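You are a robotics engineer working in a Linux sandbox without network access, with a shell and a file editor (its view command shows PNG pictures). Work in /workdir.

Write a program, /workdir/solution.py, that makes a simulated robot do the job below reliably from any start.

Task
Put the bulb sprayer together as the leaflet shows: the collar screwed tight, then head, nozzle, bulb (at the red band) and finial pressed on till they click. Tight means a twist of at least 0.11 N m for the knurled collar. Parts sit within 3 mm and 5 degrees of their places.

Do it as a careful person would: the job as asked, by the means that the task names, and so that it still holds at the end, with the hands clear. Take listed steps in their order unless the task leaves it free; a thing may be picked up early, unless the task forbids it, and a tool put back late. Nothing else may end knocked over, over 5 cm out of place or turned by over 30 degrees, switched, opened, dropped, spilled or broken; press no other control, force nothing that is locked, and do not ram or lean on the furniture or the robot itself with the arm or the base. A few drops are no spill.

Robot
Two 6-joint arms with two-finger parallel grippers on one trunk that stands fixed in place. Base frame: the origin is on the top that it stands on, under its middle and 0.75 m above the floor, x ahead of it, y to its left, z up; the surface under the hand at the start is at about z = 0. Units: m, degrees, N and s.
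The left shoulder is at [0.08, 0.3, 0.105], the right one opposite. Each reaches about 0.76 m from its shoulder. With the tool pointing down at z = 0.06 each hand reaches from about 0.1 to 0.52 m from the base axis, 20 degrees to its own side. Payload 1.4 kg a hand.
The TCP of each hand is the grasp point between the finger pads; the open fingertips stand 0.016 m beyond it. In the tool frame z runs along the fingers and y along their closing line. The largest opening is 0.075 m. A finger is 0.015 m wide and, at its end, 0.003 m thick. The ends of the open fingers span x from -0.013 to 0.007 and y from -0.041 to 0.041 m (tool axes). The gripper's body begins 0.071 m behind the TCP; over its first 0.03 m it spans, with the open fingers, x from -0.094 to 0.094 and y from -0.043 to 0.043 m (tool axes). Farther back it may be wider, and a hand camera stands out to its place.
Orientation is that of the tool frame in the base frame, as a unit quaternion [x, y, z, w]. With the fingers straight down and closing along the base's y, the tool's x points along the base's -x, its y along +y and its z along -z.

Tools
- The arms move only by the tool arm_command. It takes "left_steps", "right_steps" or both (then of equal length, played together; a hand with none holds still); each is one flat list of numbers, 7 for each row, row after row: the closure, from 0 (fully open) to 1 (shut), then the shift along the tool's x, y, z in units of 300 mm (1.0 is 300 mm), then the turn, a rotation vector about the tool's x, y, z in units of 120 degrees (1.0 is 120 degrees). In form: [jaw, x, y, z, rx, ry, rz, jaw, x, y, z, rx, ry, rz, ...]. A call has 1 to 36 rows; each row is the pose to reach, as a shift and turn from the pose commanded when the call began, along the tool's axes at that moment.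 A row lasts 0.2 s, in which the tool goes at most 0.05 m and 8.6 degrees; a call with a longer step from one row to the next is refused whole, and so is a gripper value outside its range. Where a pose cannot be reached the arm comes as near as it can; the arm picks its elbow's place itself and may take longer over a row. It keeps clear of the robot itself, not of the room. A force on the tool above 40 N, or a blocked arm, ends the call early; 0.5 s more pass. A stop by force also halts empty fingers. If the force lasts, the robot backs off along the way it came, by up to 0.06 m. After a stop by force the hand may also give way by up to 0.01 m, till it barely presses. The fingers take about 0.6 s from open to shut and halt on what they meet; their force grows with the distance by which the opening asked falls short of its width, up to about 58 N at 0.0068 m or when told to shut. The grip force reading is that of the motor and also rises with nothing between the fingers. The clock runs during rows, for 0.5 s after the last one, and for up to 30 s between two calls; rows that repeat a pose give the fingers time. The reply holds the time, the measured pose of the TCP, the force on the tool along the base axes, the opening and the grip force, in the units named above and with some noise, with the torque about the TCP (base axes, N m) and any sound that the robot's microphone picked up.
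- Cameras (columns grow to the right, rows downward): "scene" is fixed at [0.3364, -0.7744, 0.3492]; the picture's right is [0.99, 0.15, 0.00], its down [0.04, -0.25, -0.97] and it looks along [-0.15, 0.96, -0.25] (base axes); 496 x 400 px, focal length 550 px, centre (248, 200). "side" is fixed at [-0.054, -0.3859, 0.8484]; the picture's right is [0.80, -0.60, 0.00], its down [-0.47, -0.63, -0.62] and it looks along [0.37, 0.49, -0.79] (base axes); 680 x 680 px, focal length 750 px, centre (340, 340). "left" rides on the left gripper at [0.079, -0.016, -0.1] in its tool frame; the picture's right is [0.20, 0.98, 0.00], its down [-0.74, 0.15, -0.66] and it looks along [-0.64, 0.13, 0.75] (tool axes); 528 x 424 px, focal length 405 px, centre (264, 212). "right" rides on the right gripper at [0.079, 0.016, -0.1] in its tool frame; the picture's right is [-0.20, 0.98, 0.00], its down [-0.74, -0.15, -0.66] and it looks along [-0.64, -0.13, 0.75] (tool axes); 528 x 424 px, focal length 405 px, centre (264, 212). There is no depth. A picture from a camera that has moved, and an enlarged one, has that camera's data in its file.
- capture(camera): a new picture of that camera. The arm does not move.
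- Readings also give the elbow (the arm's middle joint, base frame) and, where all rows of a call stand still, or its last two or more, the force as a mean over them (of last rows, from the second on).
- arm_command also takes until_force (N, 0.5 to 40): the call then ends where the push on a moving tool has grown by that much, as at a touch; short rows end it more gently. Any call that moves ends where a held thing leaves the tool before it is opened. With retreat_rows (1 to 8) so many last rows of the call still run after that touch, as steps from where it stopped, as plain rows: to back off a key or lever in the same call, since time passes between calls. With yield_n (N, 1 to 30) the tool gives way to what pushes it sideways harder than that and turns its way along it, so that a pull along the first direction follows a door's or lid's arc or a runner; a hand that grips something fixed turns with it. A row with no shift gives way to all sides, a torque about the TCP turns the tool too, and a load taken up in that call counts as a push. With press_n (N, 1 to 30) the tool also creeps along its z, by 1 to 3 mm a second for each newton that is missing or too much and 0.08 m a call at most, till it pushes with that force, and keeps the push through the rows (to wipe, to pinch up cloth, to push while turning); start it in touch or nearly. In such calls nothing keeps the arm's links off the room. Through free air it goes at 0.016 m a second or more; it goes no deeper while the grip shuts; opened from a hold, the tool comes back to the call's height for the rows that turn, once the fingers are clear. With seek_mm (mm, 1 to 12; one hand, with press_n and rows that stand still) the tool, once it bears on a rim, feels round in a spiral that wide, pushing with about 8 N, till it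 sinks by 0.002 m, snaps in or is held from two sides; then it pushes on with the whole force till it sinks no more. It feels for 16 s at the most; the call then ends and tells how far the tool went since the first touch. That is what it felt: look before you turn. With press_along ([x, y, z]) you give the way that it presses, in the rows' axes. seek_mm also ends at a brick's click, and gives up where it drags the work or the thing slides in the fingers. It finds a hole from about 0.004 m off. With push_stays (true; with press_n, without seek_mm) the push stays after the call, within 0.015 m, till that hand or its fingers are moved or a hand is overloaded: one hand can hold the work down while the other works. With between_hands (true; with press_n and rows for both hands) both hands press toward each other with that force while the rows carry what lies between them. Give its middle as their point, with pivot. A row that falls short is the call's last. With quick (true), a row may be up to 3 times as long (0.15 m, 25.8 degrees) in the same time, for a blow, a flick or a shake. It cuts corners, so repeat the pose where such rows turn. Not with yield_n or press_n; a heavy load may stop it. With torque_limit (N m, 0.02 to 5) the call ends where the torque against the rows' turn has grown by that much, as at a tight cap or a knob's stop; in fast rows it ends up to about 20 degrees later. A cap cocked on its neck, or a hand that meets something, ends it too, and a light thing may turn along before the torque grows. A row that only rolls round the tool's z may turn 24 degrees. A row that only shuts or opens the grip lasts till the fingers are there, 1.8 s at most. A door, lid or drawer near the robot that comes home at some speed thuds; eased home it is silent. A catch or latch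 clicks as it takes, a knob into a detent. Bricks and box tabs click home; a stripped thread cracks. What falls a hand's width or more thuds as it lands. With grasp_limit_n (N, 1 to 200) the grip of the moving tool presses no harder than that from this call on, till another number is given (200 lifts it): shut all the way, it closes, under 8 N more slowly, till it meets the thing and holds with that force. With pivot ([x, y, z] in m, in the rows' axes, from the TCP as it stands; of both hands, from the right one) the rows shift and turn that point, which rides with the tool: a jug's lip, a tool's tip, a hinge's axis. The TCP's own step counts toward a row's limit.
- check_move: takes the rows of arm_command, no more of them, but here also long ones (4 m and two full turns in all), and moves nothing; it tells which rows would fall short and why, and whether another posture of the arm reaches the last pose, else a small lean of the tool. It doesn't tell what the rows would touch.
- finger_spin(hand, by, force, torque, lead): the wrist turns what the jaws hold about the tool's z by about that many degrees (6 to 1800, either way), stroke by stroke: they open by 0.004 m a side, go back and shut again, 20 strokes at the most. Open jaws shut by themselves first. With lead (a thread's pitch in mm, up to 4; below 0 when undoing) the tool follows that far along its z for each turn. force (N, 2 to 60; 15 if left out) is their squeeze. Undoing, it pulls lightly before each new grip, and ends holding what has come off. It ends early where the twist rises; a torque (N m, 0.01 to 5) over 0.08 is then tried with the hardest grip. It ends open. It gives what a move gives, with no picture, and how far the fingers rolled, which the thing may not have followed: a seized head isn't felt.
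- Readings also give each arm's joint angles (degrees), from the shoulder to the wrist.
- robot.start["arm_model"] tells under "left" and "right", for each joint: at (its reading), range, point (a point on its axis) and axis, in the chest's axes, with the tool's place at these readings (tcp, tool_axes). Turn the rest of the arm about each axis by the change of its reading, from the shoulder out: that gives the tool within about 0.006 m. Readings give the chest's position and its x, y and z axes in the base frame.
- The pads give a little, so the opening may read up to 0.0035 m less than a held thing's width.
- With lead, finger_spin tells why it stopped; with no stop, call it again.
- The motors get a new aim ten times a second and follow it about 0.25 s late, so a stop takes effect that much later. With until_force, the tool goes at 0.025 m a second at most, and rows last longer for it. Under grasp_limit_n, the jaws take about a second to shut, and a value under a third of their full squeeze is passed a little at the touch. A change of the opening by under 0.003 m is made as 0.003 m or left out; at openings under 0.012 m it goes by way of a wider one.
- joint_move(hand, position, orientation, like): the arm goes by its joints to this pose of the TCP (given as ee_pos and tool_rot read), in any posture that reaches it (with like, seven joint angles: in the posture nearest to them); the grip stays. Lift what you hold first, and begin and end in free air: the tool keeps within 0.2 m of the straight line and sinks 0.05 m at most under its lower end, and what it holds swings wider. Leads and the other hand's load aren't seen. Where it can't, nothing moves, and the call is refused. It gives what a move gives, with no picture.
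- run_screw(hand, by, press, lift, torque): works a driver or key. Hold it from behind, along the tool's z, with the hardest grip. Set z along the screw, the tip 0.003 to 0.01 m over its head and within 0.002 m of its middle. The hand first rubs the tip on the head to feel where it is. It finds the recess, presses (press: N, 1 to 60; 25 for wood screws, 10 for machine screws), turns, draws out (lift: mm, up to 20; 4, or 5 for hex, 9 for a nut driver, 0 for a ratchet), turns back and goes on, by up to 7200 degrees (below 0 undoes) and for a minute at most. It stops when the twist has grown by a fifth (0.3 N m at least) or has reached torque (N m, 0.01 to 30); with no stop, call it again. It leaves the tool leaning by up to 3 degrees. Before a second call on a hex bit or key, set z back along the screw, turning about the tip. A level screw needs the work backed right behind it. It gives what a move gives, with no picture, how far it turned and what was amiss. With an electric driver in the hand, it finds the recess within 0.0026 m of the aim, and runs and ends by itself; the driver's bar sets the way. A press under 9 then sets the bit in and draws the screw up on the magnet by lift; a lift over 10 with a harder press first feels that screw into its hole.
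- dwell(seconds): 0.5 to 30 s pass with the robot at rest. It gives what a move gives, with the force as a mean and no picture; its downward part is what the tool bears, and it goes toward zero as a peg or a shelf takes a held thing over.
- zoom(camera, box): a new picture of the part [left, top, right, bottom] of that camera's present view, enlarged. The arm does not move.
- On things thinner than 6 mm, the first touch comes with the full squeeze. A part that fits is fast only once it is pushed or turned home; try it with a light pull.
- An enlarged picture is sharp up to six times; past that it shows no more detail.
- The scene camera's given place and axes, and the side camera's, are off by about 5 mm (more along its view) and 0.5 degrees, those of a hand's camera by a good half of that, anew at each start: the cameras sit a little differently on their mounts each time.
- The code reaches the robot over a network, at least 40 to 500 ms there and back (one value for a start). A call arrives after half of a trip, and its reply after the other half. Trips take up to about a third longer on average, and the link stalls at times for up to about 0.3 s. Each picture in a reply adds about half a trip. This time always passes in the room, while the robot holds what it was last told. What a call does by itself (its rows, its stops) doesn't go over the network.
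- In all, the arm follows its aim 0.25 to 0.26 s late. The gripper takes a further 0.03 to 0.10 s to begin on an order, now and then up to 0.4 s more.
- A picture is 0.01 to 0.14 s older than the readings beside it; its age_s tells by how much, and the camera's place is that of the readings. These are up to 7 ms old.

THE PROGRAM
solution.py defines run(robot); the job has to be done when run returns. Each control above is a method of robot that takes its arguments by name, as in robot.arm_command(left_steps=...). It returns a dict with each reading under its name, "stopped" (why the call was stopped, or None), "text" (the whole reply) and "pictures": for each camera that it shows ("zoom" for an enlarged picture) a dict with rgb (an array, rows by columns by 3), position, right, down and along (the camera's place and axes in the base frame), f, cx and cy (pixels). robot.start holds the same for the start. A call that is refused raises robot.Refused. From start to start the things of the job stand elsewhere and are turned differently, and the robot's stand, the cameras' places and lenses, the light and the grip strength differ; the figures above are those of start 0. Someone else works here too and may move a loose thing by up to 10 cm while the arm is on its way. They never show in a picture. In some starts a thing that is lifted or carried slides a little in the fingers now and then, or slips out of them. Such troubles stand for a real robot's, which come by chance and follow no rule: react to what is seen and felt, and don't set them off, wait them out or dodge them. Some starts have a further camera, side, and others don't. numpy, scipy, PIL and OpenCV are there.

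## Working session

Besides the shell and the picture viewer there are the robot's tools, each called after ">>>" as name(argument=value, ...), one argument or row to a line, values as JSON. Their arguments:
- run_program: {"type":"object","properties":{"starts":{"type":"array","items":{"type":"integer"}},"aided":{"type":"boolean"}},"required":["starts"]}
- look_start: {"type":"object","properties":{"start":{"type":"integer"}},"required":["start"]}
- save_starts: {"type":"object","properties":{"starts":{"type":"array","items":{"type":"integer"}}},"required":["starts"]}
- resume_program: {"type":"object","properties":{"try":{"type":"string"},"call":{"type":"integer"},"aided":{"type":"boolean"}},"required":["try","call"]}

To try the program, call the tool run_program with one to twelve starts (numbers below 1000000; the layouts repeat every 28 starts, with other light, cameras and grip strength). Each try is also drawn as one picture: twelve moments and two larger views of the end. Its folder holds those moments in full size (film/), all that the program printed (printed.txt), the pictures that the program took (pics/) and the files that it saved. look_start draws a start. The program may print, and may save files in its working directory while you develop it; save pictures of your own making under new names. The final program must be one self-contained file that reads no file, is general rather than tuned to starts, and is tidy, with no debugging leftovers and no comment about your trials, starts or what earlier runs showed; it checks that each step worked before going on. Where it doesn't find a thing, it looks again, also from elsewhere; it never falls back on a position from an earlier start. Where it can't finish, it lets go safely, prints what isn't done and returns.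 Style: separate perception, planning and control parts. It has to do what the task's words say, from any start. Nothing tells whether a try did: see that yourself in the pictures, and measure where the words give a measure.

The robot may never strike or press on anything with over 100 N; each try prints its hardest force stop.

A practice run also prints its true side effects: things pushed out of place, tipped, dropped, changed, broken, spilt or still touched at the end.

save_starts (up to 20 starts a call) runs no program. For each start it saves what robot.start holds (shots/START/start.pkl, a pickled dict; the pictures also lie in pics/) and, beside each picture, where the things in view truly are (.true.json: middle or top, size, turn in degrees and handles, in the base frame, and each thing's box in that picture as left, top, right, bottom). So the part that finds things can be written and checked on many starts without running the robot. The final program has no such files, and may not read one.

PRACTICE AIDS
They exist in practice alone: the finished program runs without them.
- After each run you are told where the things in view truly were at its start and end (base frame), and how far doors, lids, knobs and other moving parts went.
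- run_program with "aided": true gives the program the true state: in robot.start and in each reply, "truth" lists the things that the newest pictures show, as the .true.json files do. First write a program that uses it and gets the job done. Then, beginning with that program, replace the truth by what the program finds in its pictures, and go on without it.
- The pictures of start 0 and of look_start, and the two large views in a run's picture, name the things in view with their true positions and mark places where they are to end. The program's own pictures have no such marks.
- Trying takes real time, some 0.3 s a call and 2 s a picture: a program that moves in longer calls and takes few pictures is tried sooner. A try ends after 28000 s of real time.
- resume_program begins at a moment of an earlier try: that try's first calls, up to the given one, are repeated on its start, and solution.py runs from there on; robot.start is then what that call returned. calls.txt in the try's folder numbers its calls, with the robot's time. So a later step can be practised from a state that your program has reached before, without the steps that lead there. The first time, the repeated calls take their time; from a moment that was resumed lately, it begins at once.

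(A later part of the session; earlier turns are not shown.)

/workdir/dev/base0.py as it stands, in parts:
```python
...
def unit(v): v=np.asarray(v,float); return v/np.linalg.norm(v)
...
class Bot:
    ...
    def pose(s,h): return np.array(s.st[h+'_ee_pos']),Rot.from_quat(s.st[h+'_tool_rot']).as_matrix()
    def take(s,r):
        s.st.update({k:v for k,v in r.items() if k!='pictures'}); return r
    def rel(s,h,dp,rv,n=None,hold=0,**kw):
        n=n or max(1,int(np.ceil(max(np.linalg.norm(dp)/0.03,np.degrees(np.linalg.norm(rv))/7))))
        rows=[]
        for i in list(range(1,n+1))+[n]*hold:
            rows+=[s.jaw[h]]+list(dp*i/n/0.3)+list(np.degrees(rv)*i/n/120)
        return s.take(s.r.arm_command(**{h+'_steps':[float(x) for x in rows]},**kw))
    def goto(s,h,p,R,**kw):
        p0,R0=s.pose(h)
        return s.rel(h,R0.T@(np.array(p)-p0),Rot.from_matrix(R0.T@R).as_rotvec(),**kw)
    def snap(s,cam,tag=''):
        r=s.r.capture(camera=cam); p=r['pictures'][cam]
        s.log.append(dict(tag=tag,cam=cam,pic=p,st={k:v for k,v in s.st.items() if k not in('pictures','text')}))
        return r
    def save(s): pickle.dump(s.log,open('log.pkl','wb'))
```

View /workdir/tmp/a.png

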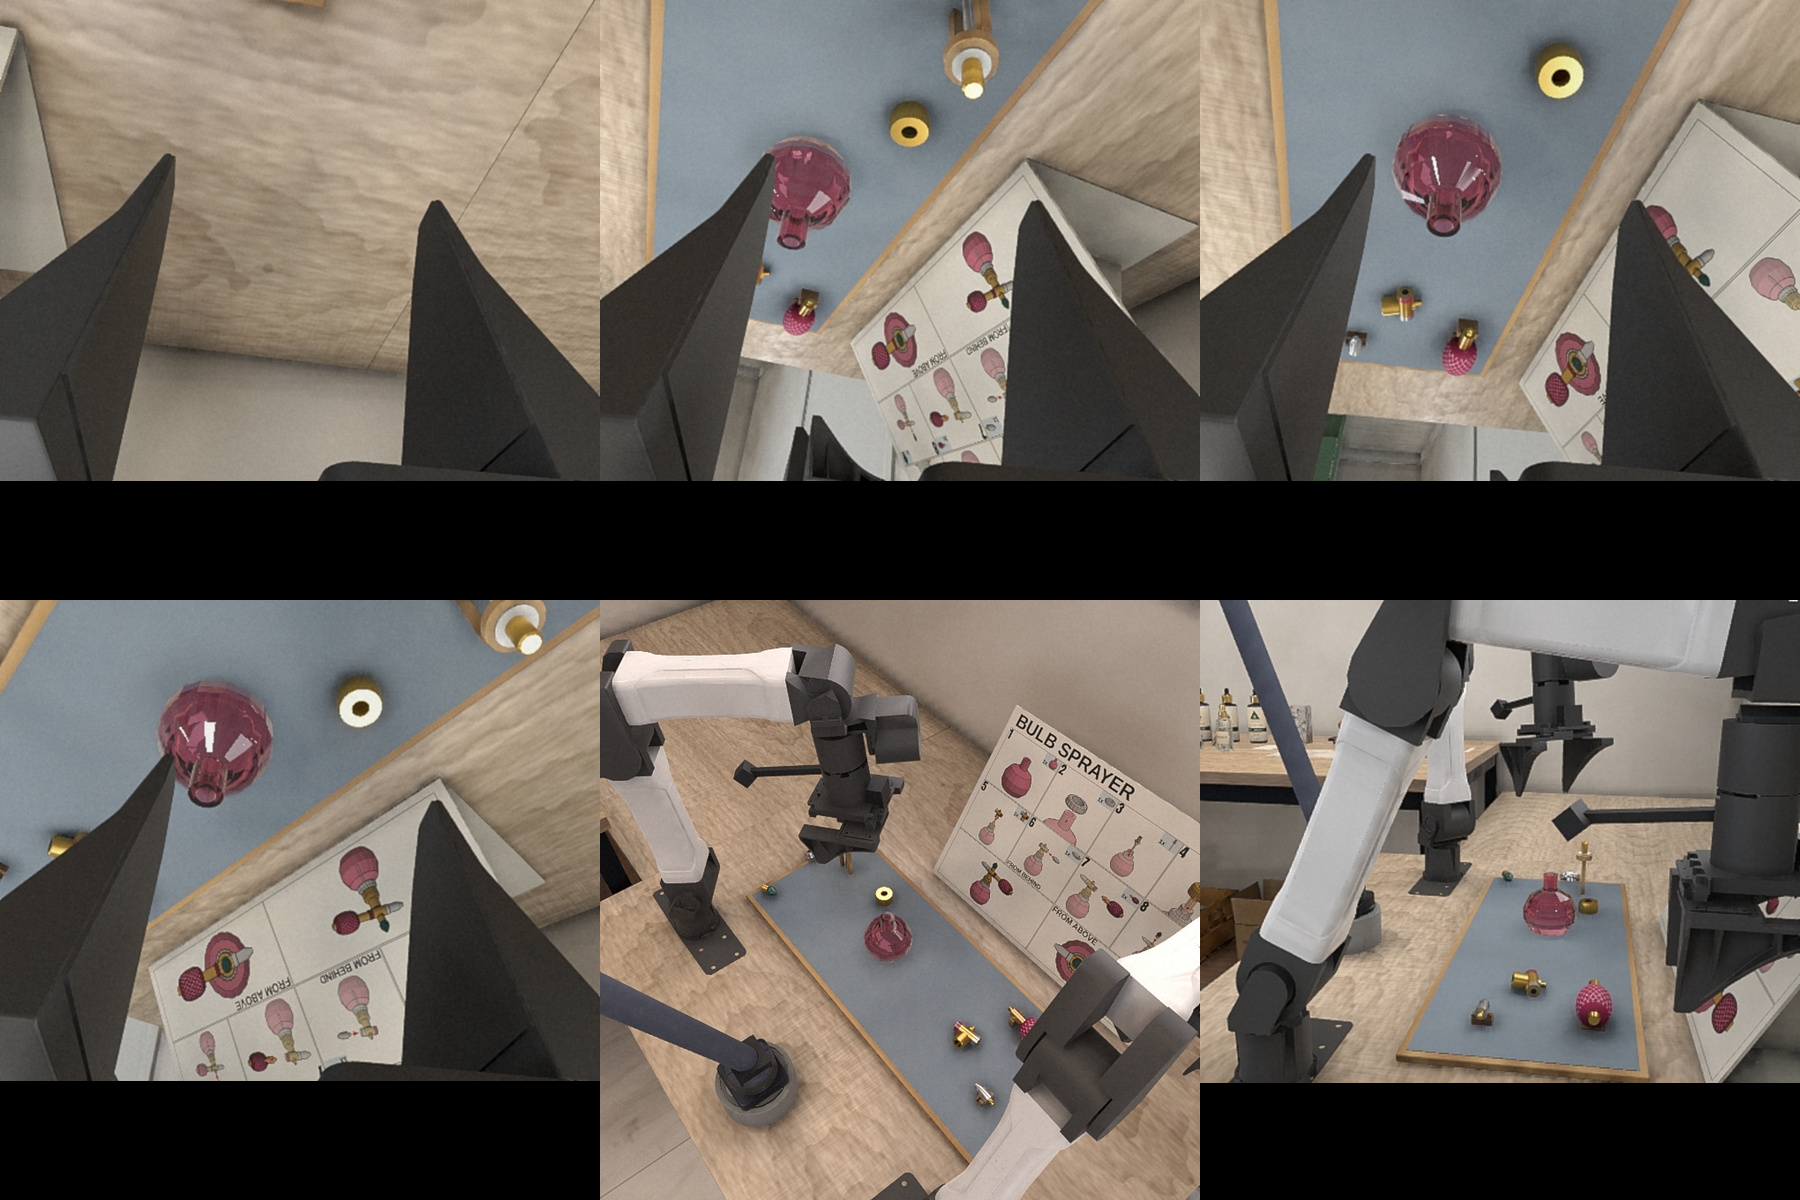

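```bash
cd /workdir; cat > dev/kin.py <<'E'
SHOULDER={'left':np.array([0.06,0.3,0.105]),'right':np.array([0.06,-0.3,0.105])}
def rz(a): c,s=np.cos(a),np.sin(a); return np.array([[c,-s,0],[s,c,0],[0,0,1]])
def ry(a): c,s=np.cos(a),np.sin(a); return np.array([[c,0,s],[0,1,0],[-s,0,c]])
def rx(a): c,s=np.cos(a),np.sin(a); return np.array([[1,0,0],[0,c,-s],[0,s,c]])
FLIP=np.diag([-1.,1,-1])
LO=np.array([-148,-88,2,-88,2,-118.]); HI=np.array([173,118,175,88,178,118.])
def fk(h,q,full=False):
    m=1 if h=='right' else -1
    a=np.radians(q)
    R=rz(m*a[0]); p1=SHOULDER[h]+R@[0.02,0,0]
    R=R@ry(a[1]); p2=p1+R@[0,0,0.264]
    R=R@ry(a[2]-np.pi/2); p3=p2+R@[0.245,0,0.06]
    R=R@ry(a[3]-np.pi/2); p4=p3+R@[0,0,-0.074]; p4b=p3+R@[0.0395,0,-0.074]
    R=R@rx(-m*(a[4]-np.pi/2))
    R=R@rz(-m*a[5]); p=p4+R@[0,0,-0.1662]
    if full: return p,R@FLIP,[p1,p2,p3,p4,p4b]
    return p,R@FLIP
def ik(h,p,R):
    m=1 if h=='right' else -1
    w=np.asarray(p)-0.1662*R[:,2]-SHOULDER[h]
    a0=np.arctan2(w[1],w[0])
    M=rz(-a0)@R@FLIP
    b=-np.arcsin(np.clip(M[1,2],-1,1)); pitch=np.arctan2(M[0,2],M[2,2])
    N=(ry(pitch)@rx(b)).T@M; c=np.arctan2(N[1,0],N[0,0])
    u=np.hypot(w[0],w[1])-0.02+0.074*np.sin(pitch); v=w[2]+0.074*np.cos(pitch)
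    L1,L2=0.264,np.hypot(0.245,0.06); d=np.hypot(u,v)
    k=(d*d-L1*L1-L2*L2)/(2*L1*L2)
    if abs(k)>1: return None
    e=np.arccos(k)
    a1=np.arctan2(u,v)-np.arctan2(L2*np.sin(e),L1+L2*np.cos(e))
    a2=e+np.arctan2(0.06,0.245)
    return np.degrees([m*a0,a1,a2,pitch+np.pi-a1-a2,np.pi/2-m*b,-m*c])
def margin(q): return -99 if q is None else float(np.min(np.minimum(q-LO,HI-q)))
E
cat > tmp/t1.py <<'E'
exec(open('dev/base0.py').read()); exec(open('dev/kin.py').read())
import cv2
L=pickle.load(open('runs/005_start0/log.pkl','rb'))
for e in L:
  for h in ['left','right']:
    q=np.delete(e['st'][h+'_joint angles'],2); p,R=fk(h,q)
    p1=np.array(e['st'][h+'_ee_pos']);R1=Rot.from_quat(e['st'][h+'_tool_rot']).as_matrix()
    print(h,(p-p1)*1000,np.degrees(Rot.from_matrix(R@R1.T).as_rotvec()),ik(h,p1,R1)-q)
def proj(p,X):
    d=np.array(X)-p['position']
    return p['cx']+p['f']*d@p['right']/(d@p['along']), p['cy']+p['f']*d@p['down']/(d@p['along'])
ims=[]
for e in L[-2:]:
    im=cv2.resize(e['pic']['rgb'],None,fx=2,fy=2)
    for h in ['left','right']:
        p1=np.array(e['st'][h+'_ee_pos']);R1=Rot.from_quat(e['st'][h+'_tool_rot']).as_matrix()
        for X,c in [([0,0,0],(255,0,0)),([0,0.0375,0.016],(0,255,0)),([0,-0.0375,0.016],(0,255,0)),([0.079,-0.016 if h=='left' else 0.016,-0.1],(255,255,0)),([0,0,-0.071],(0,255,255)),([0,0,-0.166],(0,255,255)),([0.094,0,-0.1],(255,0,255))]:
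            u,v=proj(e['pic'],p1+R1@X); cv2.circle(im,(int(2*u),int(2*v)),4,c,-1)
    ims.append(im)
M=np.zeros((900,2000,3),np.uint8); M[:900,:1000]=ims[0][:900,100:1100]; M[:800,1000:1992]=ims[1]
cv2.imwrite('tmp/a.png',M[:,:,::-1])
# workspace
for lean in [0,15,30,45,60,90]:
    print('lean',lean)
    for z in [0.015,0.05,0.1,0.13,0.16,0.2,0.25]:
        ok=[r for r in np.arange(0.02,0.8,0.01) if margin(ik('left',[0.06+r,0.3,z],ry(-np.radians(lean))@FLIP))>2]
        print('   ',z,(round(min(ok),2),round(max(ok),2)) if ok else None,end='')
    print()
E
python3 tmp/t1.py
```

```text
left [43.8616  0.0458  0.2696] [0.0389 0.1634 0.0135] [  0.124  -10.7588  14.2768  -3.6827  -0.0352   0.1108]
right [43.9941  0.4725  0.0894] [-0.0422  0.1459  0.03  ] [ -0.0614 -10.5628  14.283   -3.8661  -0.0416  -0.0312]
left [ 10.1058 -41.4157  11.3847] [ 0.0348 -0.0878  0.024 ] [-10.9383  -2.9153   4.8633   0.8914  -0.8078 -11.2735]
right [43.9941  0.4725  0.0894] [-0.0424  0.0313  0.0297] [ -0.0618 -10.454   14.1456  -3.7229  -0.0424  -0.0319]
left [  3.1676 -43.8556   4.0755] [-0.0263 -0.0378  0.0781] [-8.5621 -5.3323  5.716   0.2768 -0.5355 -8.6455]
right [43.9941  0.4725  0.0894] [-0.0424  0.0313  0.0297] [ -0.0618 -10.454   14.1456  -3.7229  -0.0424  -0.0319]
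left [ 24.1247 -36.9233   3.8807] [-0.0414 -0.0358 -0.0029] [-3.9113 -8.8377  8.5063  0.5033 -0.288  -3.8996]
right [43.9941  0.4725  0.0894] [-0.0424  0.0313  0.0297] [ -0.0618 -10.454   14.1456  -3.7229  -0.0424  -0.0319]
left [ 24.1247 -36.9233   3.8807] [-0.0414 -0.0358 -0.0029] [-3.9113 -8.8377  8.5063  0.5033 -0.288  -3.8996]
right [43.9941  0.4725  0.0894] [-0.0424  0.0313  0.0297] [ -0.0618 -10.454   14.1456  -3.7229  -0.0424  -0.0319]
left [ 24.1247 -36.9233   3.8807] [-0.0414 -0.0358 -0.0029] [-3.9113 -8.8377  8.5063  0.5033 -0.288  -3.8996]
right [43.9941  0.4725  0.0894] [-0.0424  0.0313  0.0297] [ -0.0618 -10.454   14.1456  -3.7229  -0.0424  -0.0319]
lean 0
    0.015 (np.float64(0.03), np.float64(0.5))    0.05 (np.float64(0.05), np.float64(0.49))    0.1 (np.float64(0.09), np.float64(0.44))    0.13 (np.float64(0.13), np.float64(0.41))    0.16 (np.float64(0.2), np.float64(0.34))    0.2 None    0.25 None
lean 15
    0.015 (np.float64(0.05), np.float64(0.57))    0.05 (np.float64(0.06), np.float64(0.56))    0.1 (np.float64(0.08), np.float64(0.54))    0.13 (np.float64(0.1), np.float64(0.52))    0.16 (np.float64(0.12), np.float64(0.5))    0.2 (np.float64(0.17), np.float64(0.45))    0.25 None
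lean 30
    0.015 (np.float64(0.11), np.float64(0.64))    0.05 (np.float64(0.1), np.float64(0.63))    0.1 (np.float64(0.09), np.float64(0.61))    0.13 (np.float64(0.09), np.float64(0.6))    0.16 (np.float64(0.1), np.float64(0.58))    0.2 (np.float64(0.12), np.float64(0.55))    0.25 (np.float64(0.16), np.float64(0.51))
lean 45
    0.015 (np.float64(0.24), np.float64(0.69))    0.05 (np.float64(0.16), np.float64(0.69))    0.1 (np.float64(0.14), np.float64(0.67))    0.13 (np.float64(0.12), np.float64(0.66))    0.16 (np.float64(0.12), np.float64(0.65))    0.2 (np.float64(0.12), np.float64(0.63))    0.25 (np.float64(0.12), np.float64(0.59))
lean 60
    0.015 (np.float64(0.32), np.float64(0.74))    0.05 (np.float64(0.3), np.float64(0.74))    0.1 (np.float64(0.2), np.float64(0.73))    0.13 (np.float64(0.19), np.float64(0.72))    0.16 (np.float64(0.17), np.float64(0.71))    0.2 (np.float64(0.15), np.float64(0.69))    0.25 (np.float64(0.15), np.float64(0.67))
lean 90
    0.015 (np.float64(0.56), np.float64(0.76))    0.05 (np.float64(0.53), np.float64(0.77))    0.1 (np.float64(0.46), np.float64(0.77))    0.13 (np.float64(0.36), np.float64(0.77))    0.16 (np.float64(0.34), np.float64(0.77))    0.2 (np.float64(0.24), np.float64(0.76))    0.25 (np.float64(0.22), np.float64(0.75))
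```

View /workdir/tmp/a.png

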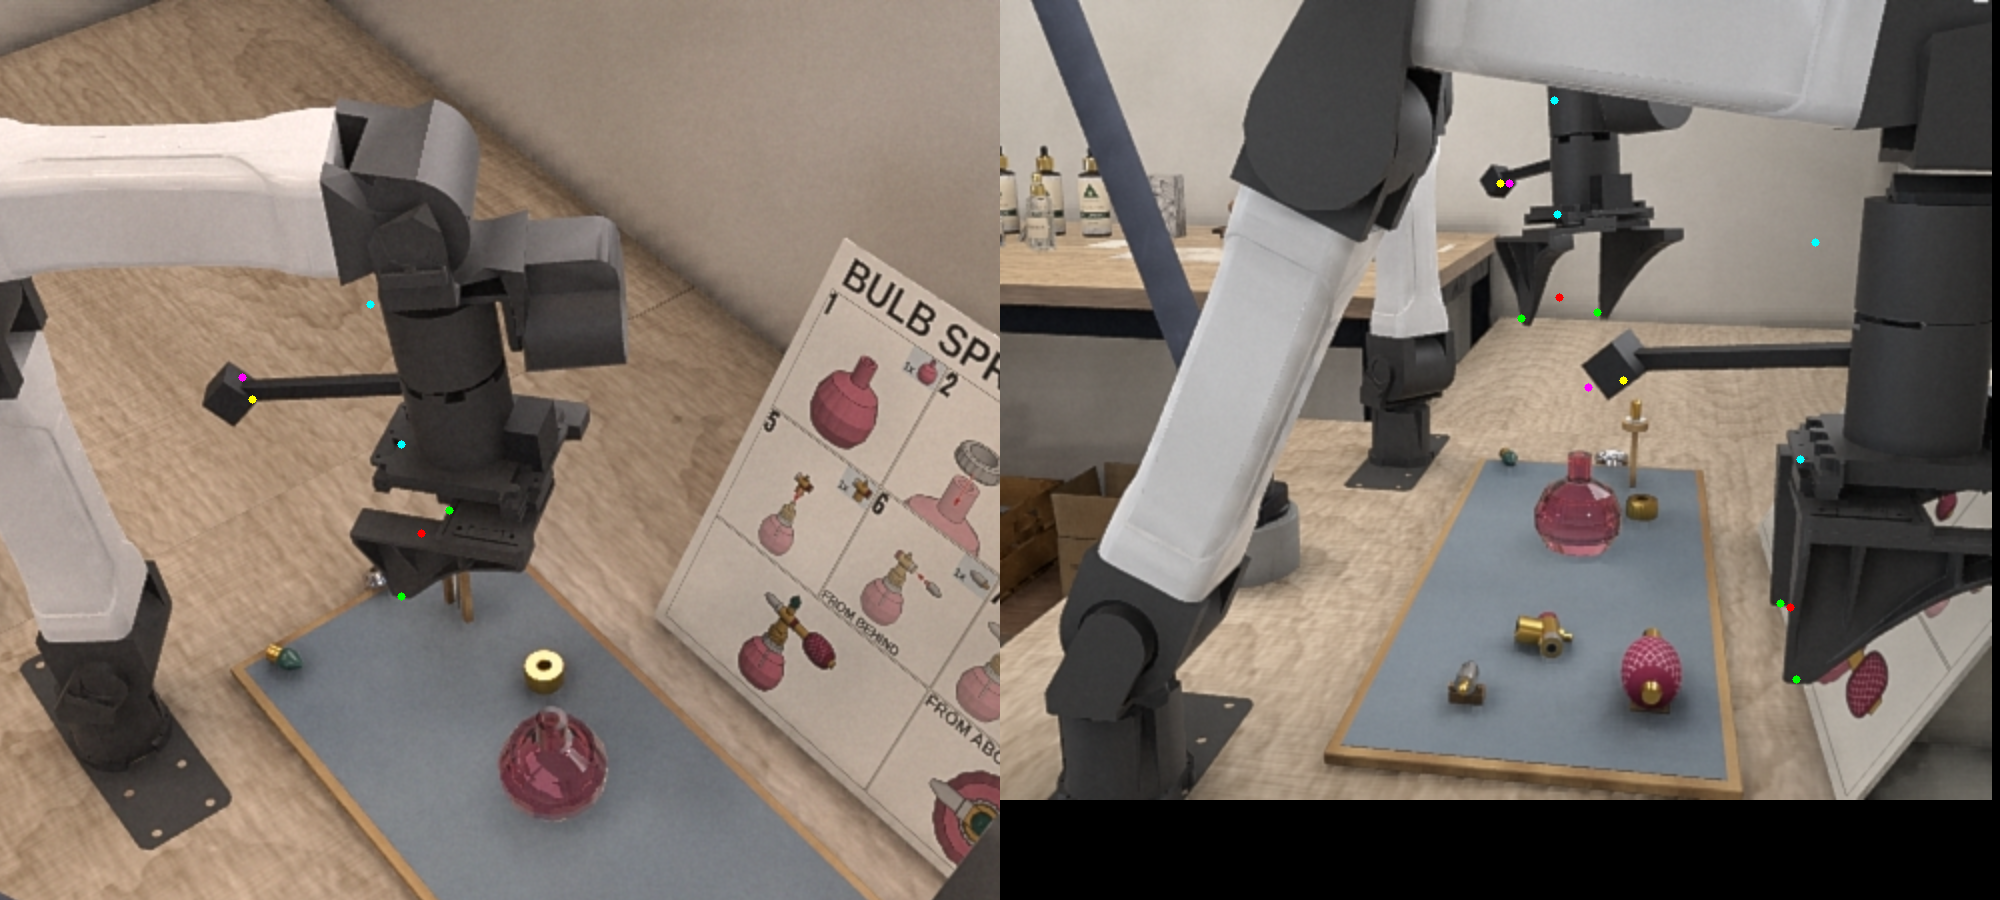

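```bash
cd /workdir; sed -i 's/p=p4+R@\[0,0,-0.1662\]/p=p4+R@[-0.044,0,-0.1662]/; s/w=np.asarray(p)-0.1662\*R\[:,2\]-SHOULDER\[h\]/w=np.asarray(p)-R@[0.044,0,0.1662]-SHOULDER[h]/' dev/kin.py; python3 tmp/t1.py | sed 's/np.float64//g' | tail -16
cat > dev/base1.py <<'E'
def proj(p,X):
    d=np.array(X)-p['position']
    return p['cx']+p['f']*d@p['right']/(d@p['along']), p['cy']+p['f']*d@p['down']/(d@p['along'])
def _q(s,h): return np.delete(s.st[h+'_joint angles'],2)
def _jgo(s,h,p,R,q1=None):
    q0=_q(s,h); q1=ik(h,p,R) if q1 is None else q1
    assert margin(q1)>1,(q1,p)
    for n in range(1,200):
        P=[fk(h,q0+(q1-q0)*i/n) for i in range(n+1)]
        if all(np.linalg.norm(a[0]-b[0])<0.04 and Rot.from_matrix(a[1].T@b[1]).magnitude()<np.radians(8) for a,b in zip(P,P[1:])): break
    for k in range(0,n,30):
        p0,R0=P[k]; rows=[]
        for pp,RR in P[k+1:k+31]:
            rows+=[s.jaw[h]]+list(R0.T@(pp-p0)/0.3)+list(np.degrees(Rot.from_matrix(R0.T@RR).as_rotvec())/120)
        r=s.take(s.r.arm_command(**{h+'_steps':[float(x) for x in rows]}))
        if r['stopped'] or 'reach' in r['text']: print('JGO',r['stopped'],[l for l in r['text'].split('\n') if 'reach' in l])
    return r
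Bot.q=_q; Bot.jgo=_jgo
def _zoom(s,cam,X,k,tag='',pic=None):
    p=pic or s.r.start['pictures'][cam]; H,W=p['rgb'].shape[:2]
    u,v=proj(p,X); l=min(max(u-W/k/2,0),W-W/k); tp=min(max(v-H/k/2,0),H-H/k)
    r=s.r.zoom(camera=cam,box=[int(l),int(tp),int(l+W/k),int(tp+H/k)])
    s.log.append(dict(tag=tag,cam=cam,pic=r['pictures']['zoom'],st={k:v for k,v in s.st.items() if k not in('pictures','text')}))
    return r
Bot.zoom=_zoom
def tool(h,p,lean,az,roll):
    """lean from vertical toward azimuth az (rel. radial), roll"""
    a=np.arctan2(p[1]-SHOULDER[h][1],p[0]-SHOULDER[h][0])
    return rz(a+np.radians(az))@ry(-np.radians(lean))@rz(-np.radians(az))@FLIP@rz(np.radians(roll))
E
cat dev/base0.py dev/kin.py dev/base1.py > solution.py; cat >> solution.py <<'E'
def run(robot):
    b=Bot(robot); h='right'
    def err(p,R):
        p1,R1=b.pose(h); print((p1-p)*1000,np.degrees(Rot.from_matrix(R1@R.T).as_rotvec()),b.st[h+'_ft_force'],b.st[h+'_joint angles'],b.st['time_s'])
    p=np.array([0.3,-0.2,0.15]); R=FLIP
    b.jgo(h,p,R); err(p,R)
    for k in range(5): b.goto(h,p,R); err(p,R)
    b.zoom('scene',p+[0.03,0,0.05],2.2,'grip')
    print('steps')
    for d in [(1,0,0)]*6+[(-1,0,0)]*6+[(0,1,0)]*6+[(0,-1,0)]*6+[(0,0,1)]*6+[(0,0,-1)]*6:
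        b.rel(h,np.array(d)*0.001,np.zeros(3)); print(d,end=' '); err(p,R)
    b.take(robot.dwell(seconds=2)); err(p,R)
    R=rz(np.pi/2)@FLIP
    b.jgo(h,p,R); err(p,R)
    for k in range(2): b.goto(h,p,R); err(p,R)
    b.zoom('scene',p+[0.0,0,0.05],2.2,'grip')
    b.jaw[h]=1; b.rel(h,np.zeros(3),np.zeros(3)); print(b.st[h+'_finger_gap'],b.st[h+'_gripper_force'])
    b.zoom('scene',p+[0.0,0,0.05],2.2,'grip'); b.snap(h)
    b.jaw[h]=0.7; b.rel(h,np.zeros(3),np.zeros(3)); print(b.st[h+'_finger_gap'],b.st[h+'_gripper_force']); b.snap(h)
    b.jaw[h]=0.5; b.rel(h,np.zeros(3),np.zeros(3)); print(b.st[h+'_finger_gap'],b.st[h+'_gripper_force']); b.snap(h)
    R=FLIP
    r=b.take(robot.joint_move(hand=h,position=list(p),orientation=list(Rot.from_matrix(R).as_quat()))); err(p,R); print(r['text'])
    b.save()
E
```

```text
left [-0.2292 -0.4613  0.218 ] [-0.0414 -0.0358 -0.0029] [-0.1067  0.0139  0.0438 -0.0012  0.003  -0.1044]
right [-0.0054  0.626  -0.0622] [-0.0424  0.0313  0.0297] [-0.1157 -0.0302  0.0242 -0.0249 -0.0426 -0.0859]
left [-0.2292 -0.4613  0.218 ] [-0.0414 -0.0358 -0.0029] [-0.1067  0.0139  0.0438 -0.0012  0.003  -0.1044]
right [-0.0054  0.626  -0.0622] [-0.0424  0.0313  0.0297] [-0.1157 -0.0302  0.0242 -0.0249 -0.0426 -0.0859]
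lean 0
    0.015 ((0.02), (0.46))    0.05 ((0.02), (0.44))    0.1 ((0.05), (0.4))    0.13 ((0.09), (0.36))    0.16 ((0.15), (0.3))    0.2 None    0.25 None
lean 15
    0.015 ((0.02), (0.53))    0.05 ((0.02), (0.52))    0.1 ((0.05), (0.49))    0.13 ((0.07), (0.47))    0.16 ((0.09), (0.44))    0.2 ((0.15), (0.39))    0.25 None
lean 30
    0.015 ((0.06), (0.59))    0.05 ((0.05), (0.58))    0.1 ((0.05), (0.56))    0.13 ((0.05), (0.55))    0.16 ((0.07), (0.53))    0.2 ((0.09), (0.5))    0.25 ((0.15), (0.45))
lean 45
    0.015 ((0.14), (0.66))    0.05 ((0.12), (0.65))    0.1 ((0.09), (0.63))    0.13 ((0.09), (0.62))    0.16 ((0.09), (0.6))    0.2 ((0.09), (0.58))    0.25 ((0.09), (0.54))
lean 60
    0.015 ((0.28), (0.71))    0.05 ((0.19), (0.71))    0.1 ((0.16), (0.69))    0.13 ((0.14), (0.68))    0.16 ((0.13), (0.67))    0.2 ((0.13), (0.65))    0.25 ((0.13), (0.62))
lean 90
    0.015 ((0.52), (0.77))    0.05 ((0.47), (0.77))    0.1 ((0.35), (0.77))    0.13 ((0.33), (0.77))    0.16 ((0.24), (0.76))    0.2 ((0.22), (0.75))    0.25 ((0.19), (0.74))
```

>>> run_program(
  starts=[0],
)

```text
start 0: the program ran to its end; ended at 46 s after 56 calls; force stops 0; side effects: none; picture: runs/006_start0/film.png
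truly, at the start (base frame, m): cut glass flacon middle [0.268, 0.074, 0.048], turned -116.0 degrees; fluted neck ring middle [0.282, 0.304, 0.013], turned -62.0 degrees; dip tube middle [0.306, 0.242, 0.052], turned -89.0 degrees; knurled collar middle [0.318, 0.152, 0.017], turned -89.0 degrees; spray head middle [0.263, -0.111, 0.017], turned 100.0 degrees; spray nozzle middle [0.225, -0.191, 0.023], turned 167.0 degrees; netted bulb middle [0.335, -0.161, 0.029], turned 93.0 degrees; enamel finial middle [0.18, 0.274, 0.017], turned -1.0 degrees; sprayer leaflet middle [0.523, -0.052, 0.133], turned -88.0 degrees; sprayer kit board middle [0.266, 0.021, 0.036], turned -89.0 degrees
truly, at the end (base frame, m): cut glass flacon middle [0.268, 0.074, 0.048], turned -116.0 degrees; fluted neck ring middle [0.282, 0.304, 0.013], turned -62.0 degrees; dip tube middle [0.306, 0.242, 0.052], turned -89.0 degrees; knurled collar middle [0.318, 0.152, 0.017], turned -89.0 degrees; spray head middle [0.263, -0.111, 0.017], turned 100.0 degrees; spray nozzle middle [0.225, -0.191, 0.023], turned 167.0 degrees; netted bulb middle [0.335, -0.161, 0.029], turned 93.0 degrees; enamel finial middle [0.18, 0.274, 0.017], turned -1.0 degrees; sprayer kit board middle [0.266, 0.021, 0.036], turned -89.0 degrees; sprayer leaflet middle [0.523, -0.052, 0.133], turned -88.0 degrees
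.7, 1.8, 1.1] [19.5, 6.1, 0.0, 92.9, 80.9, 90.2, 19.7] 25.9
(0, 0, 1) [-1.1  0.  -2.9] [-0.1146 -0.2292 -0.2292] [2.6, 1.1, 2.2] [19.5, 6.1, 0.0, 93.1, 80.6, 90.2, 19.7] 26.7
(0, 0, 1) [-0.7 -0.5 -4. ] [-0.1146 -0.2292 -0.2292] [2.1, 1.6, 1.3] [19.4, 6.1, 0.0, 93.3, 80.4, 90.2, 19.6] 27.5
(0, 0, 1) [-0.8 -0.5 -4. ] [-0.1146 -0.2292 -0.2292] [3.0, 0.4, 1.6] [19.4, 6.1, 0.0, 93.3, 80.4, 90.2, 19.6] 28.3
(0, 0, 1) [-1.6 -0.6 -4.7] [-0.1146 -0.1146 -0.2292] [3.8, 0.6, 1.3] [19.5, 6.0, 0.0, 93.7, 80.3, 90.2, 19.6] 29.1
(0, 0, -1) [-1.4 -0.4 -4.3] [-0.1146 -0.2292 -0.1146] [-0.2, 1.0, -1.7] [19.5, 6.0, 0.0, 93.6, 80.3, 90.2, 19.6] 29.9
(0, 0, -1) [ 0.7 -0.4 -2.2] [ 0.     -0.4584 -0.2292] [-3.2, -1.0, -2.6] [19.3, 6.1, 0.0, 92.9, 80.4, 90.2, 19.6] 30.6
(0, 0, -1) [ 0.2 -0.1 -2. ] [ 0.     -0.4584 -0.1146] [-2.0, -1.0, -1.4] [19.4, 6.1, 0.0, 92.9, 80.6, 90.2, 19.6] 31.4
(0, 0, -1) [-0.2  0.4 -0.7] [ 0.     -0.4584 -0.1146] [-1.4, -0.2, -2.2] [19.5, 6.1, 0.0, 92.7, 80.9, 90.2, 19.6] 32.2
(0, 0, -1) [0.4 0.5 0.8] [ 0.1146 -0.573   0.    ] [-2.6, -1.8, -2.7] [19.5, 6.1, 0.0, 92.2, 81.1, 90.2, 19.6] 33.0
(0, 0, -1) [0.1 0.6 1.5] [ 0.    -0.573  0.   ] [-2.3, -1.4, -2.5] [19.6, 6.1, 0.0, 92.0, 81.3, 90.2, 19.6] 33.8
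[0.2 0.7 1.6] [ 0.1146 -0.573   0.    ] [-2.0, -0.9, -1.9] [19.6, 6.1, 0.0, 92.0, 81.3, 90.2, 19.6] 36.4
[-1.4 -0.4 -1.1] [ 0.2431  0.4052 -0.1621] [0.1, -0.9, -0.1] [30.8, 1.8, 0.0, 97.3, 81.1, 89.7, -59.0] 39.4
[-0.6  0.6  0. ] [-0.2431 -0.081   0.1621] [1.5, 0.2, 1.8] [31.3, 1.8, 0.0, 97.1, 81.1, 90.2, -59.0] 40.1
[ 0.5 -1.4 -0.2] [ 0.081  0.081 -0.081] [-0.4, 1.1, -0.6] [30.6, 1.8, 0.0, 97.1, 81.1, 89.8, -59.3] 41.0
0.0 41.1
0.022 0.1
0.0371 0.0
[-0.2  0.  -0.1] [ 0.1146 -0.2292  0.2292] [-4.0, -1.9, -1.3] [19.4, 6.3, 0.0, 92.3, 81.1, 90.0, 19.2] 46.1
time_s: 46.1
left_ee_pos: [0.3985, 0.2972, 0.1317]
left_tool_rot: [-0.003, 1.0, -0.003, 0.001]
left_ft_force: [-0.5, -0.1, -0.2]
left_ft_torque: [0.01, -0.02, -0.03]
left_finger_gap: 0.0749
left_gripper_force: 0.1
left_joint angles: [0.3, 24.9, 0.0, 72.5, 82.5, 89.7, 0.6]
left_elbow: [0.191, 0.2989, 0.3439]
right_ee_pos: [0.2998, -0.2, 0.1499]
right_tool_rot: [-0.002, 1.0, 0.001, 0.002]
right_ft_force: [-4.0, -1.9, -1.3]
right_ft_torque: [0.01, -0.03, 0.07]
right_finger_gap: 0.0371
right_gripper_force: 0.0
right_joint angles: [19.4, 6.3, 0.0, 92.3, 81.1, 90.0, 19.2]
right_elbow: [0.1059, -0.2841, 0.3671]
chest position: [-0.0001, 0.0, 0.105]
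chest axes: [[1.0, 0.0, 0.0], [0.0, 1.0, 0.0], [0.0, 0.0, 1.0]]
```

```bash
cd /workdir; head -32 runs/006_start0/printed.txt | cut -c1-110; cat > tmp/t2.py <<'E'
exec(open('dev/base0.py').read()); exec(open('dev/kin.py').read()); exec(open('dev/base1.py').read())
import cv2
L=pickle.load(open('runs/006_start0/log.pkl','rb'))
ims=[]
for e in L:
    im=cv2.resize(e['pic']['rgb'],(660,530)); k=660/e['pic']['rgb'].shape[1]
    im=(255*(im/255.)**0.6).astype(np.uint8)
    h='right'
    p1=np.array(e['st'][h+'_ee_pos']);R1=Rot.from_quat(e['st'][h+'_tool_rot']).as_matrix(); g=e['st'][h+'_finger_gap']/2
    if e['cam']=='scene':
      for z in np.arange(-0.1,0.021,0.02):
        for w in np.arange(-0.1,0.061,0.02):
            X=[w,-g,z] if len(ims)==0 else [0,w+0.02,z]
            u,v=proj(e['pic'],p1+R1@X); cv2.circle(im,(int(k*u),int(k*v)),2,(255,0,0) if abs(X[0])+abs(z)+(abs(X[1]) if len(ims) else 0)<1e-6 else (0,255,0),-1)
    else:
      for X in [[0,0,0],[0.007,g,0.016],[0.007,-g,0.016],[0.007,g,-0.02],[0.007,-g,-0.02]]:
            u,v=proj(e['pic'],p1+R1@X); cv2.circle(im,(int(k*u),int(k*v)),2,(0,255,0),-1)
    ims.append(im)
cv2.imwrite('tmp/a.png',np.vstack([np.hstack(ims[:3]),np.hstack(ims[3:6])])[:,:,::-1])
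E
python3 tmp/t2.py
```

```text
[ 1.8  2.9 -3.5] [0.2292 0.1146 0.1146] [4.5, 0.3, 1.2] [19.7, 7.0, 0.0, 92.2, 80.7, 89.8, 19.6] 1.4
[-0.3 -0.2 -0.2] [ 0.3438  0.     -0.2292] [3.3, 1.6, 1.7] [19.2, 6.3, 0.0, 92.3, 81.3, 89.8, 19.4] 2.2
[-0.7 -0.7  1.4] [-0.4584 -0.2292  0.2292] [-1.4, -1.1, -2.4] [19.6, 6.3, 0.0, 91.9, 81.7, 90.5, 19.5] 3.0
[-0.4 -0.9  0.5] [-0.1146  0.2292  0.    ] [-5.6, -0.8, -3.3] [19.3, 6.5, 0.0, 91.9, 81.8, 90.1, 19.3] 3.8
[-0.1 -0.9  0.7] [-0.2292  0.1146  0.    ] [-1.0, 0.5, -0.3] [19.3, 6.5, 0.0, 91.8, 81.8, 90.1, 19.3] 4.6
[-0.7 -0.4  0.8] [-0.1146 -0.2292  0.1146] [3.5, 1.2, 0.2] [19.5, 6.2, 0.0, 92.1, 81.5, 90.1, 19.4] 5.4
steps
(1, 0, 0) [-0.8 -0.4  0.8] [-0.1146 -0.2292  0.1146] [3.4, 0.8, 1.8] [19.5, 6.2, 0.0, 92.1, 81.5, 90.1, 19.4] 
(1, 0, 0) [-2.2  0.2  0.7] [-0.1146 -0.2292  0.2292] [3.7, 0.3, 1.2] [19.7, 6.0, 0.0, 92.4, 81.5, 90.1, 19.5] 
(1, 0, 0) [-3.1 -0.3  0.9] [-0.1146 -0.1146  0.2292] [4.6, 0.9, 2.2] [19.7, 5.8, 0.0, 92.6, 81.5, 90.1, 19.5] 
(1, 0, 0) [-4.7  0.1  0.4] [-0.1146 -0.1146  0.2292] [5.0, 0.4, 2.1] [19.8, 5.5, 0.0, 93.0, 81.4, 90.1, 19.7] 
(1, 0, 0) [-5.7 -0.3  0.7] [-0.1146 -0.2292  0.2292] [4.4, 0.6, 1.8] [19.8, 5.2, 0.0, 93.2, 81.4, 90.1, 19.6] 
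(1, 0, 0) [-6.  -0.4  0.6] [-0.1146 -0.2292  0.2292] [5.0, 2.0, 1.7] [19.8, 5.1, 0.0, 93.4, 81.4, 90.1, 19.7] 
(-1, 0, 0) [-5.7 -1.2  0.8] [-0.1146 -0.2292  0.    ] [1.4, -0.2, 0.6] [19.6, 5.2, 0.0, 93.4, 81.4, 90.1, 19.6
(-1, 0, 0) [-5.4 -1.   1.3] [-0.1146 -0.2292  0.    ] [-2.0, -0.6, -1.5] [19.7, 5.2, 0.0, 93.2, 81.4, 90.1, 19
(-1, 0, 0) [-5.3 -0.9  1.2] [-0.1146 -0.3438  0.    ] [-2.1, 0.1, -2.7] [19.7, 5.2, 0.0, 93.2, 81.4, 90.1, 19.
(-1, 0, 0) [-4.3 -0.5  0.9] [-0.1146 -0.3438  0.    ] [-3.9, -0.7, -2.6] [19.7, 5.4, 0.0, 93.0, 81.4, 90.1, 19
(-1, 0, 0) [-2.7 -0.2  1.1] [ 0.     -0.3438  0.    ] [-4.3, -2.1, -2.7] [19.6, 5.7, 0.0, 92.6, 81.4, 90.1, 19
(-1, 0, 0) [-0.3  0.6  1.3] [ 0.     -0.4584  0.    ] [-3.0, -1.5, -2.5] [19.6, 6.1, 0.0, 92.1, 81.4, 90.1, 19
(0, 1, 0) [-0.3  0.6  1.3] [ 0.     -0.4584  0.    ] [-4.3, -1.5, -3.3] [19.6, 6.1, 0.0, 92.1, 81.4, 90.1, 19.
(0, 1, 0) [-0.3  2.2  1.4] [ 0.     -0.4584  0.2292] [-4.0, -2.2, -2.6] [19.9, 6.3, 0.0, 91.9, 81.4, 90.1, 19.
(0, 1, 0) [-0.3  3.1  1.7] [ 0.     -0.4584  0.2292] [-2.8, -1.6, -2.4] [20.1, 6.2, 0.0, 91.9, 81.4, 90.1, 19.
(0, 1, 0) [0.3 3.9 1.6] [ 0.1146 -0.4584  0.1146] [0.7, 0.3, 0.3] [20.1, 6.4, 0.0, 91.6, 81.4, 90.1, 20.0] 18.
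(0, 1, 0) [-0.8  4.4  0.9] [ 0.     -0.3438  0.2292] [2.4, 0.3, 1.2] [20.4, 6.4, 0.0, 91.9, 81.4, 90.1, 20.2] 
(0, 1, 0) [-0.9  5.5  1. ] [ 0.     -0.3438  0.2292] [0.4, -0.7, -1.1] [20.5, 6.4, 0.0, 91.8, 81.4, 90.1, 20.4
(0, -1, 0) [-0.1  4.9  1. ] [ 0.     -0.4584  0.    ] [-2.0, -1.8, -2.2] [20.3, 6.5, 0.0, 91.7, 81.4, 90.1, 20
(0, -1, 0) [-0.4  4.3  0.4] [ 0.     -0.4584 -0.1146] [1.9, 1.4, 2.6] [20.2, 6.5, 0.0, 91.9, 81.3, 90.1, 20.3]
(0, -1, 0) [-0.3  3.3  0.7] [ 0.     -0.3438 -0.2292] [3.7, 2.5, 1.4] [20.1, 6.4, 0.0, 91.9, 81.4, 90.1, 20.3]
(0, -1, 0) [1.  2.3 1.4] [ 0.     -0.573  -0.2292] [-3.0, 0.3, -1.6] [19.8, 6.5, 0.0, 91.7, 81.4, 90.1, 20.1] 
(0, -1, 0) [1.1 1.  1.2] [ 0.     -0.4584 -0.2292] [3.5, 2.3, 1.6] [19.6, 6.4, 0.0, 91.8, 81.4, 90.1, 19.9] 23
(0, -1, 0) [ 0.1 -0.2  0.1] [-0.1146 -0.2292 -0.3438] [4.1, 2.1, 2.3] [19.4, 6.3, 0.0, 92.2, 81.3, 90.2, 19.7]
(0, 0, 1) [-0.8 -0.4 -0.9] [-0.1146 -0.2292 -0.2292] [3.3, 2.0, 1.8] [19.4, 6.2, 0.0, 92.5, 81.1, 90.2, 19.7] 
```

View /workdir/tmp/a.png

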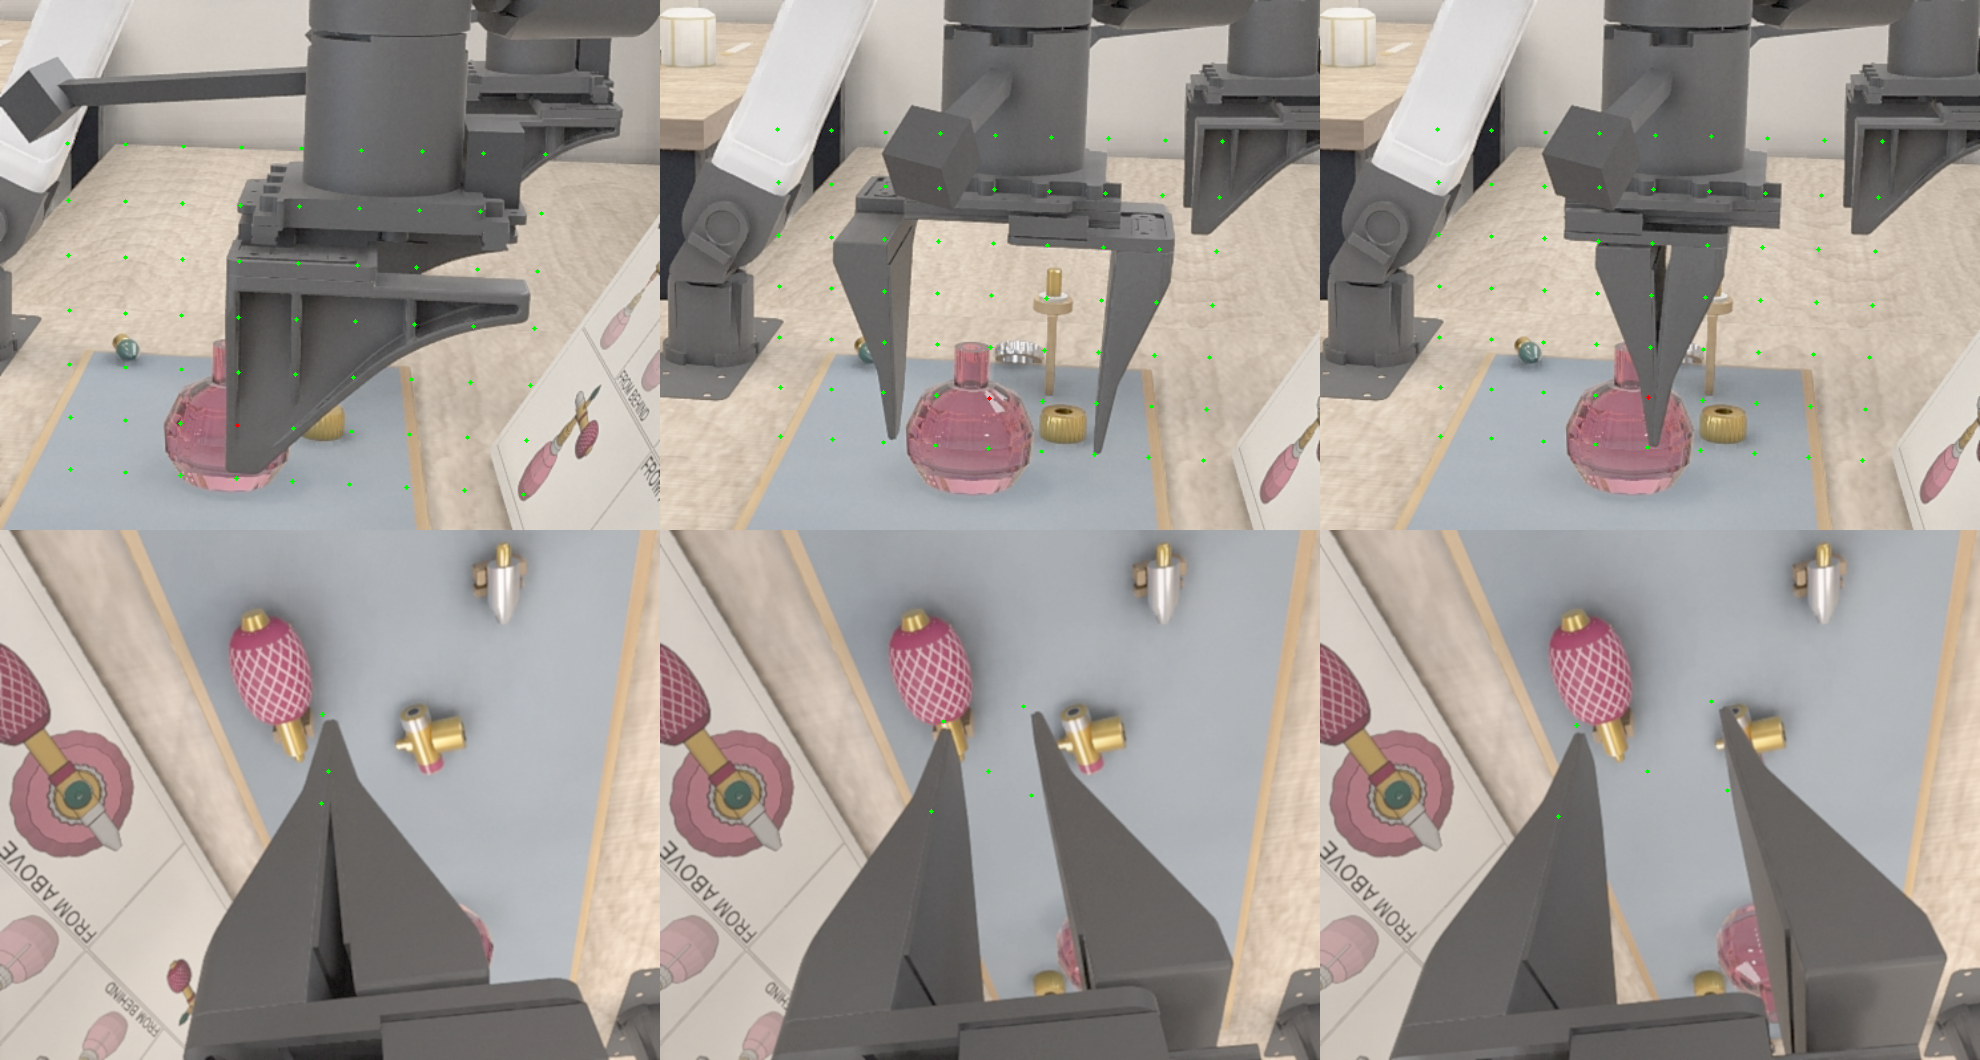

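```bash
cd /workdir; cat >> dev/base1.py <<'E'
CAMP={'left':np.array([0.079,-0.016,-0.1]),'right':np.array([0.079,0.016,-0.1])}
CAMZ={'left':unit([-0.643,0.133,0.754]),'right':unit([-0.643,-0.133,0.754])}
E
cat dev/base0.py dev/kin.py dev/base1.py > solution.py; cat >> solution.py <<'E'
def run(robot):
    b=Bot(robot); rng=np.random.default_rng(1)
    for h in ['left','right']:
        sg=1 if h=='left' else -1
        home=b.q(h); Q=[]
        while len(Q)<22:
            p=np.array([rng.uniform(0.14,0.34),sg*rng.uniform(-0.03,0.32),rng.uniform(0.13,0.22)])
            R=tool(h,p,rng.uniform(0,50),rng.uniform(-100,100),rng.uniform(-110,110))
            q=ik(h,p,R)
            if margin(q)<4: continue
            c=p+R@CAMP[h]; d=R@CAMZ[h]
            if d[2]>-0.6 or c[2]<0.16: continue
            g=c-d*c[2]/d[2]
            if abs(g[0]-0.27)>0.1 or abs(g[1])>0.3: continue
            Q.append(q)
        cur=home
        while Q:
            i=int(np.argmin([np.abs(q-cur).sum() for q in Q])); cur=Q.pop(i)
            b.jgo(h,None,None,cur); b.snap(h,'cal')
        b.jgo(h,None,None,home)
    b.save()
E
```

```text
(no output)
```

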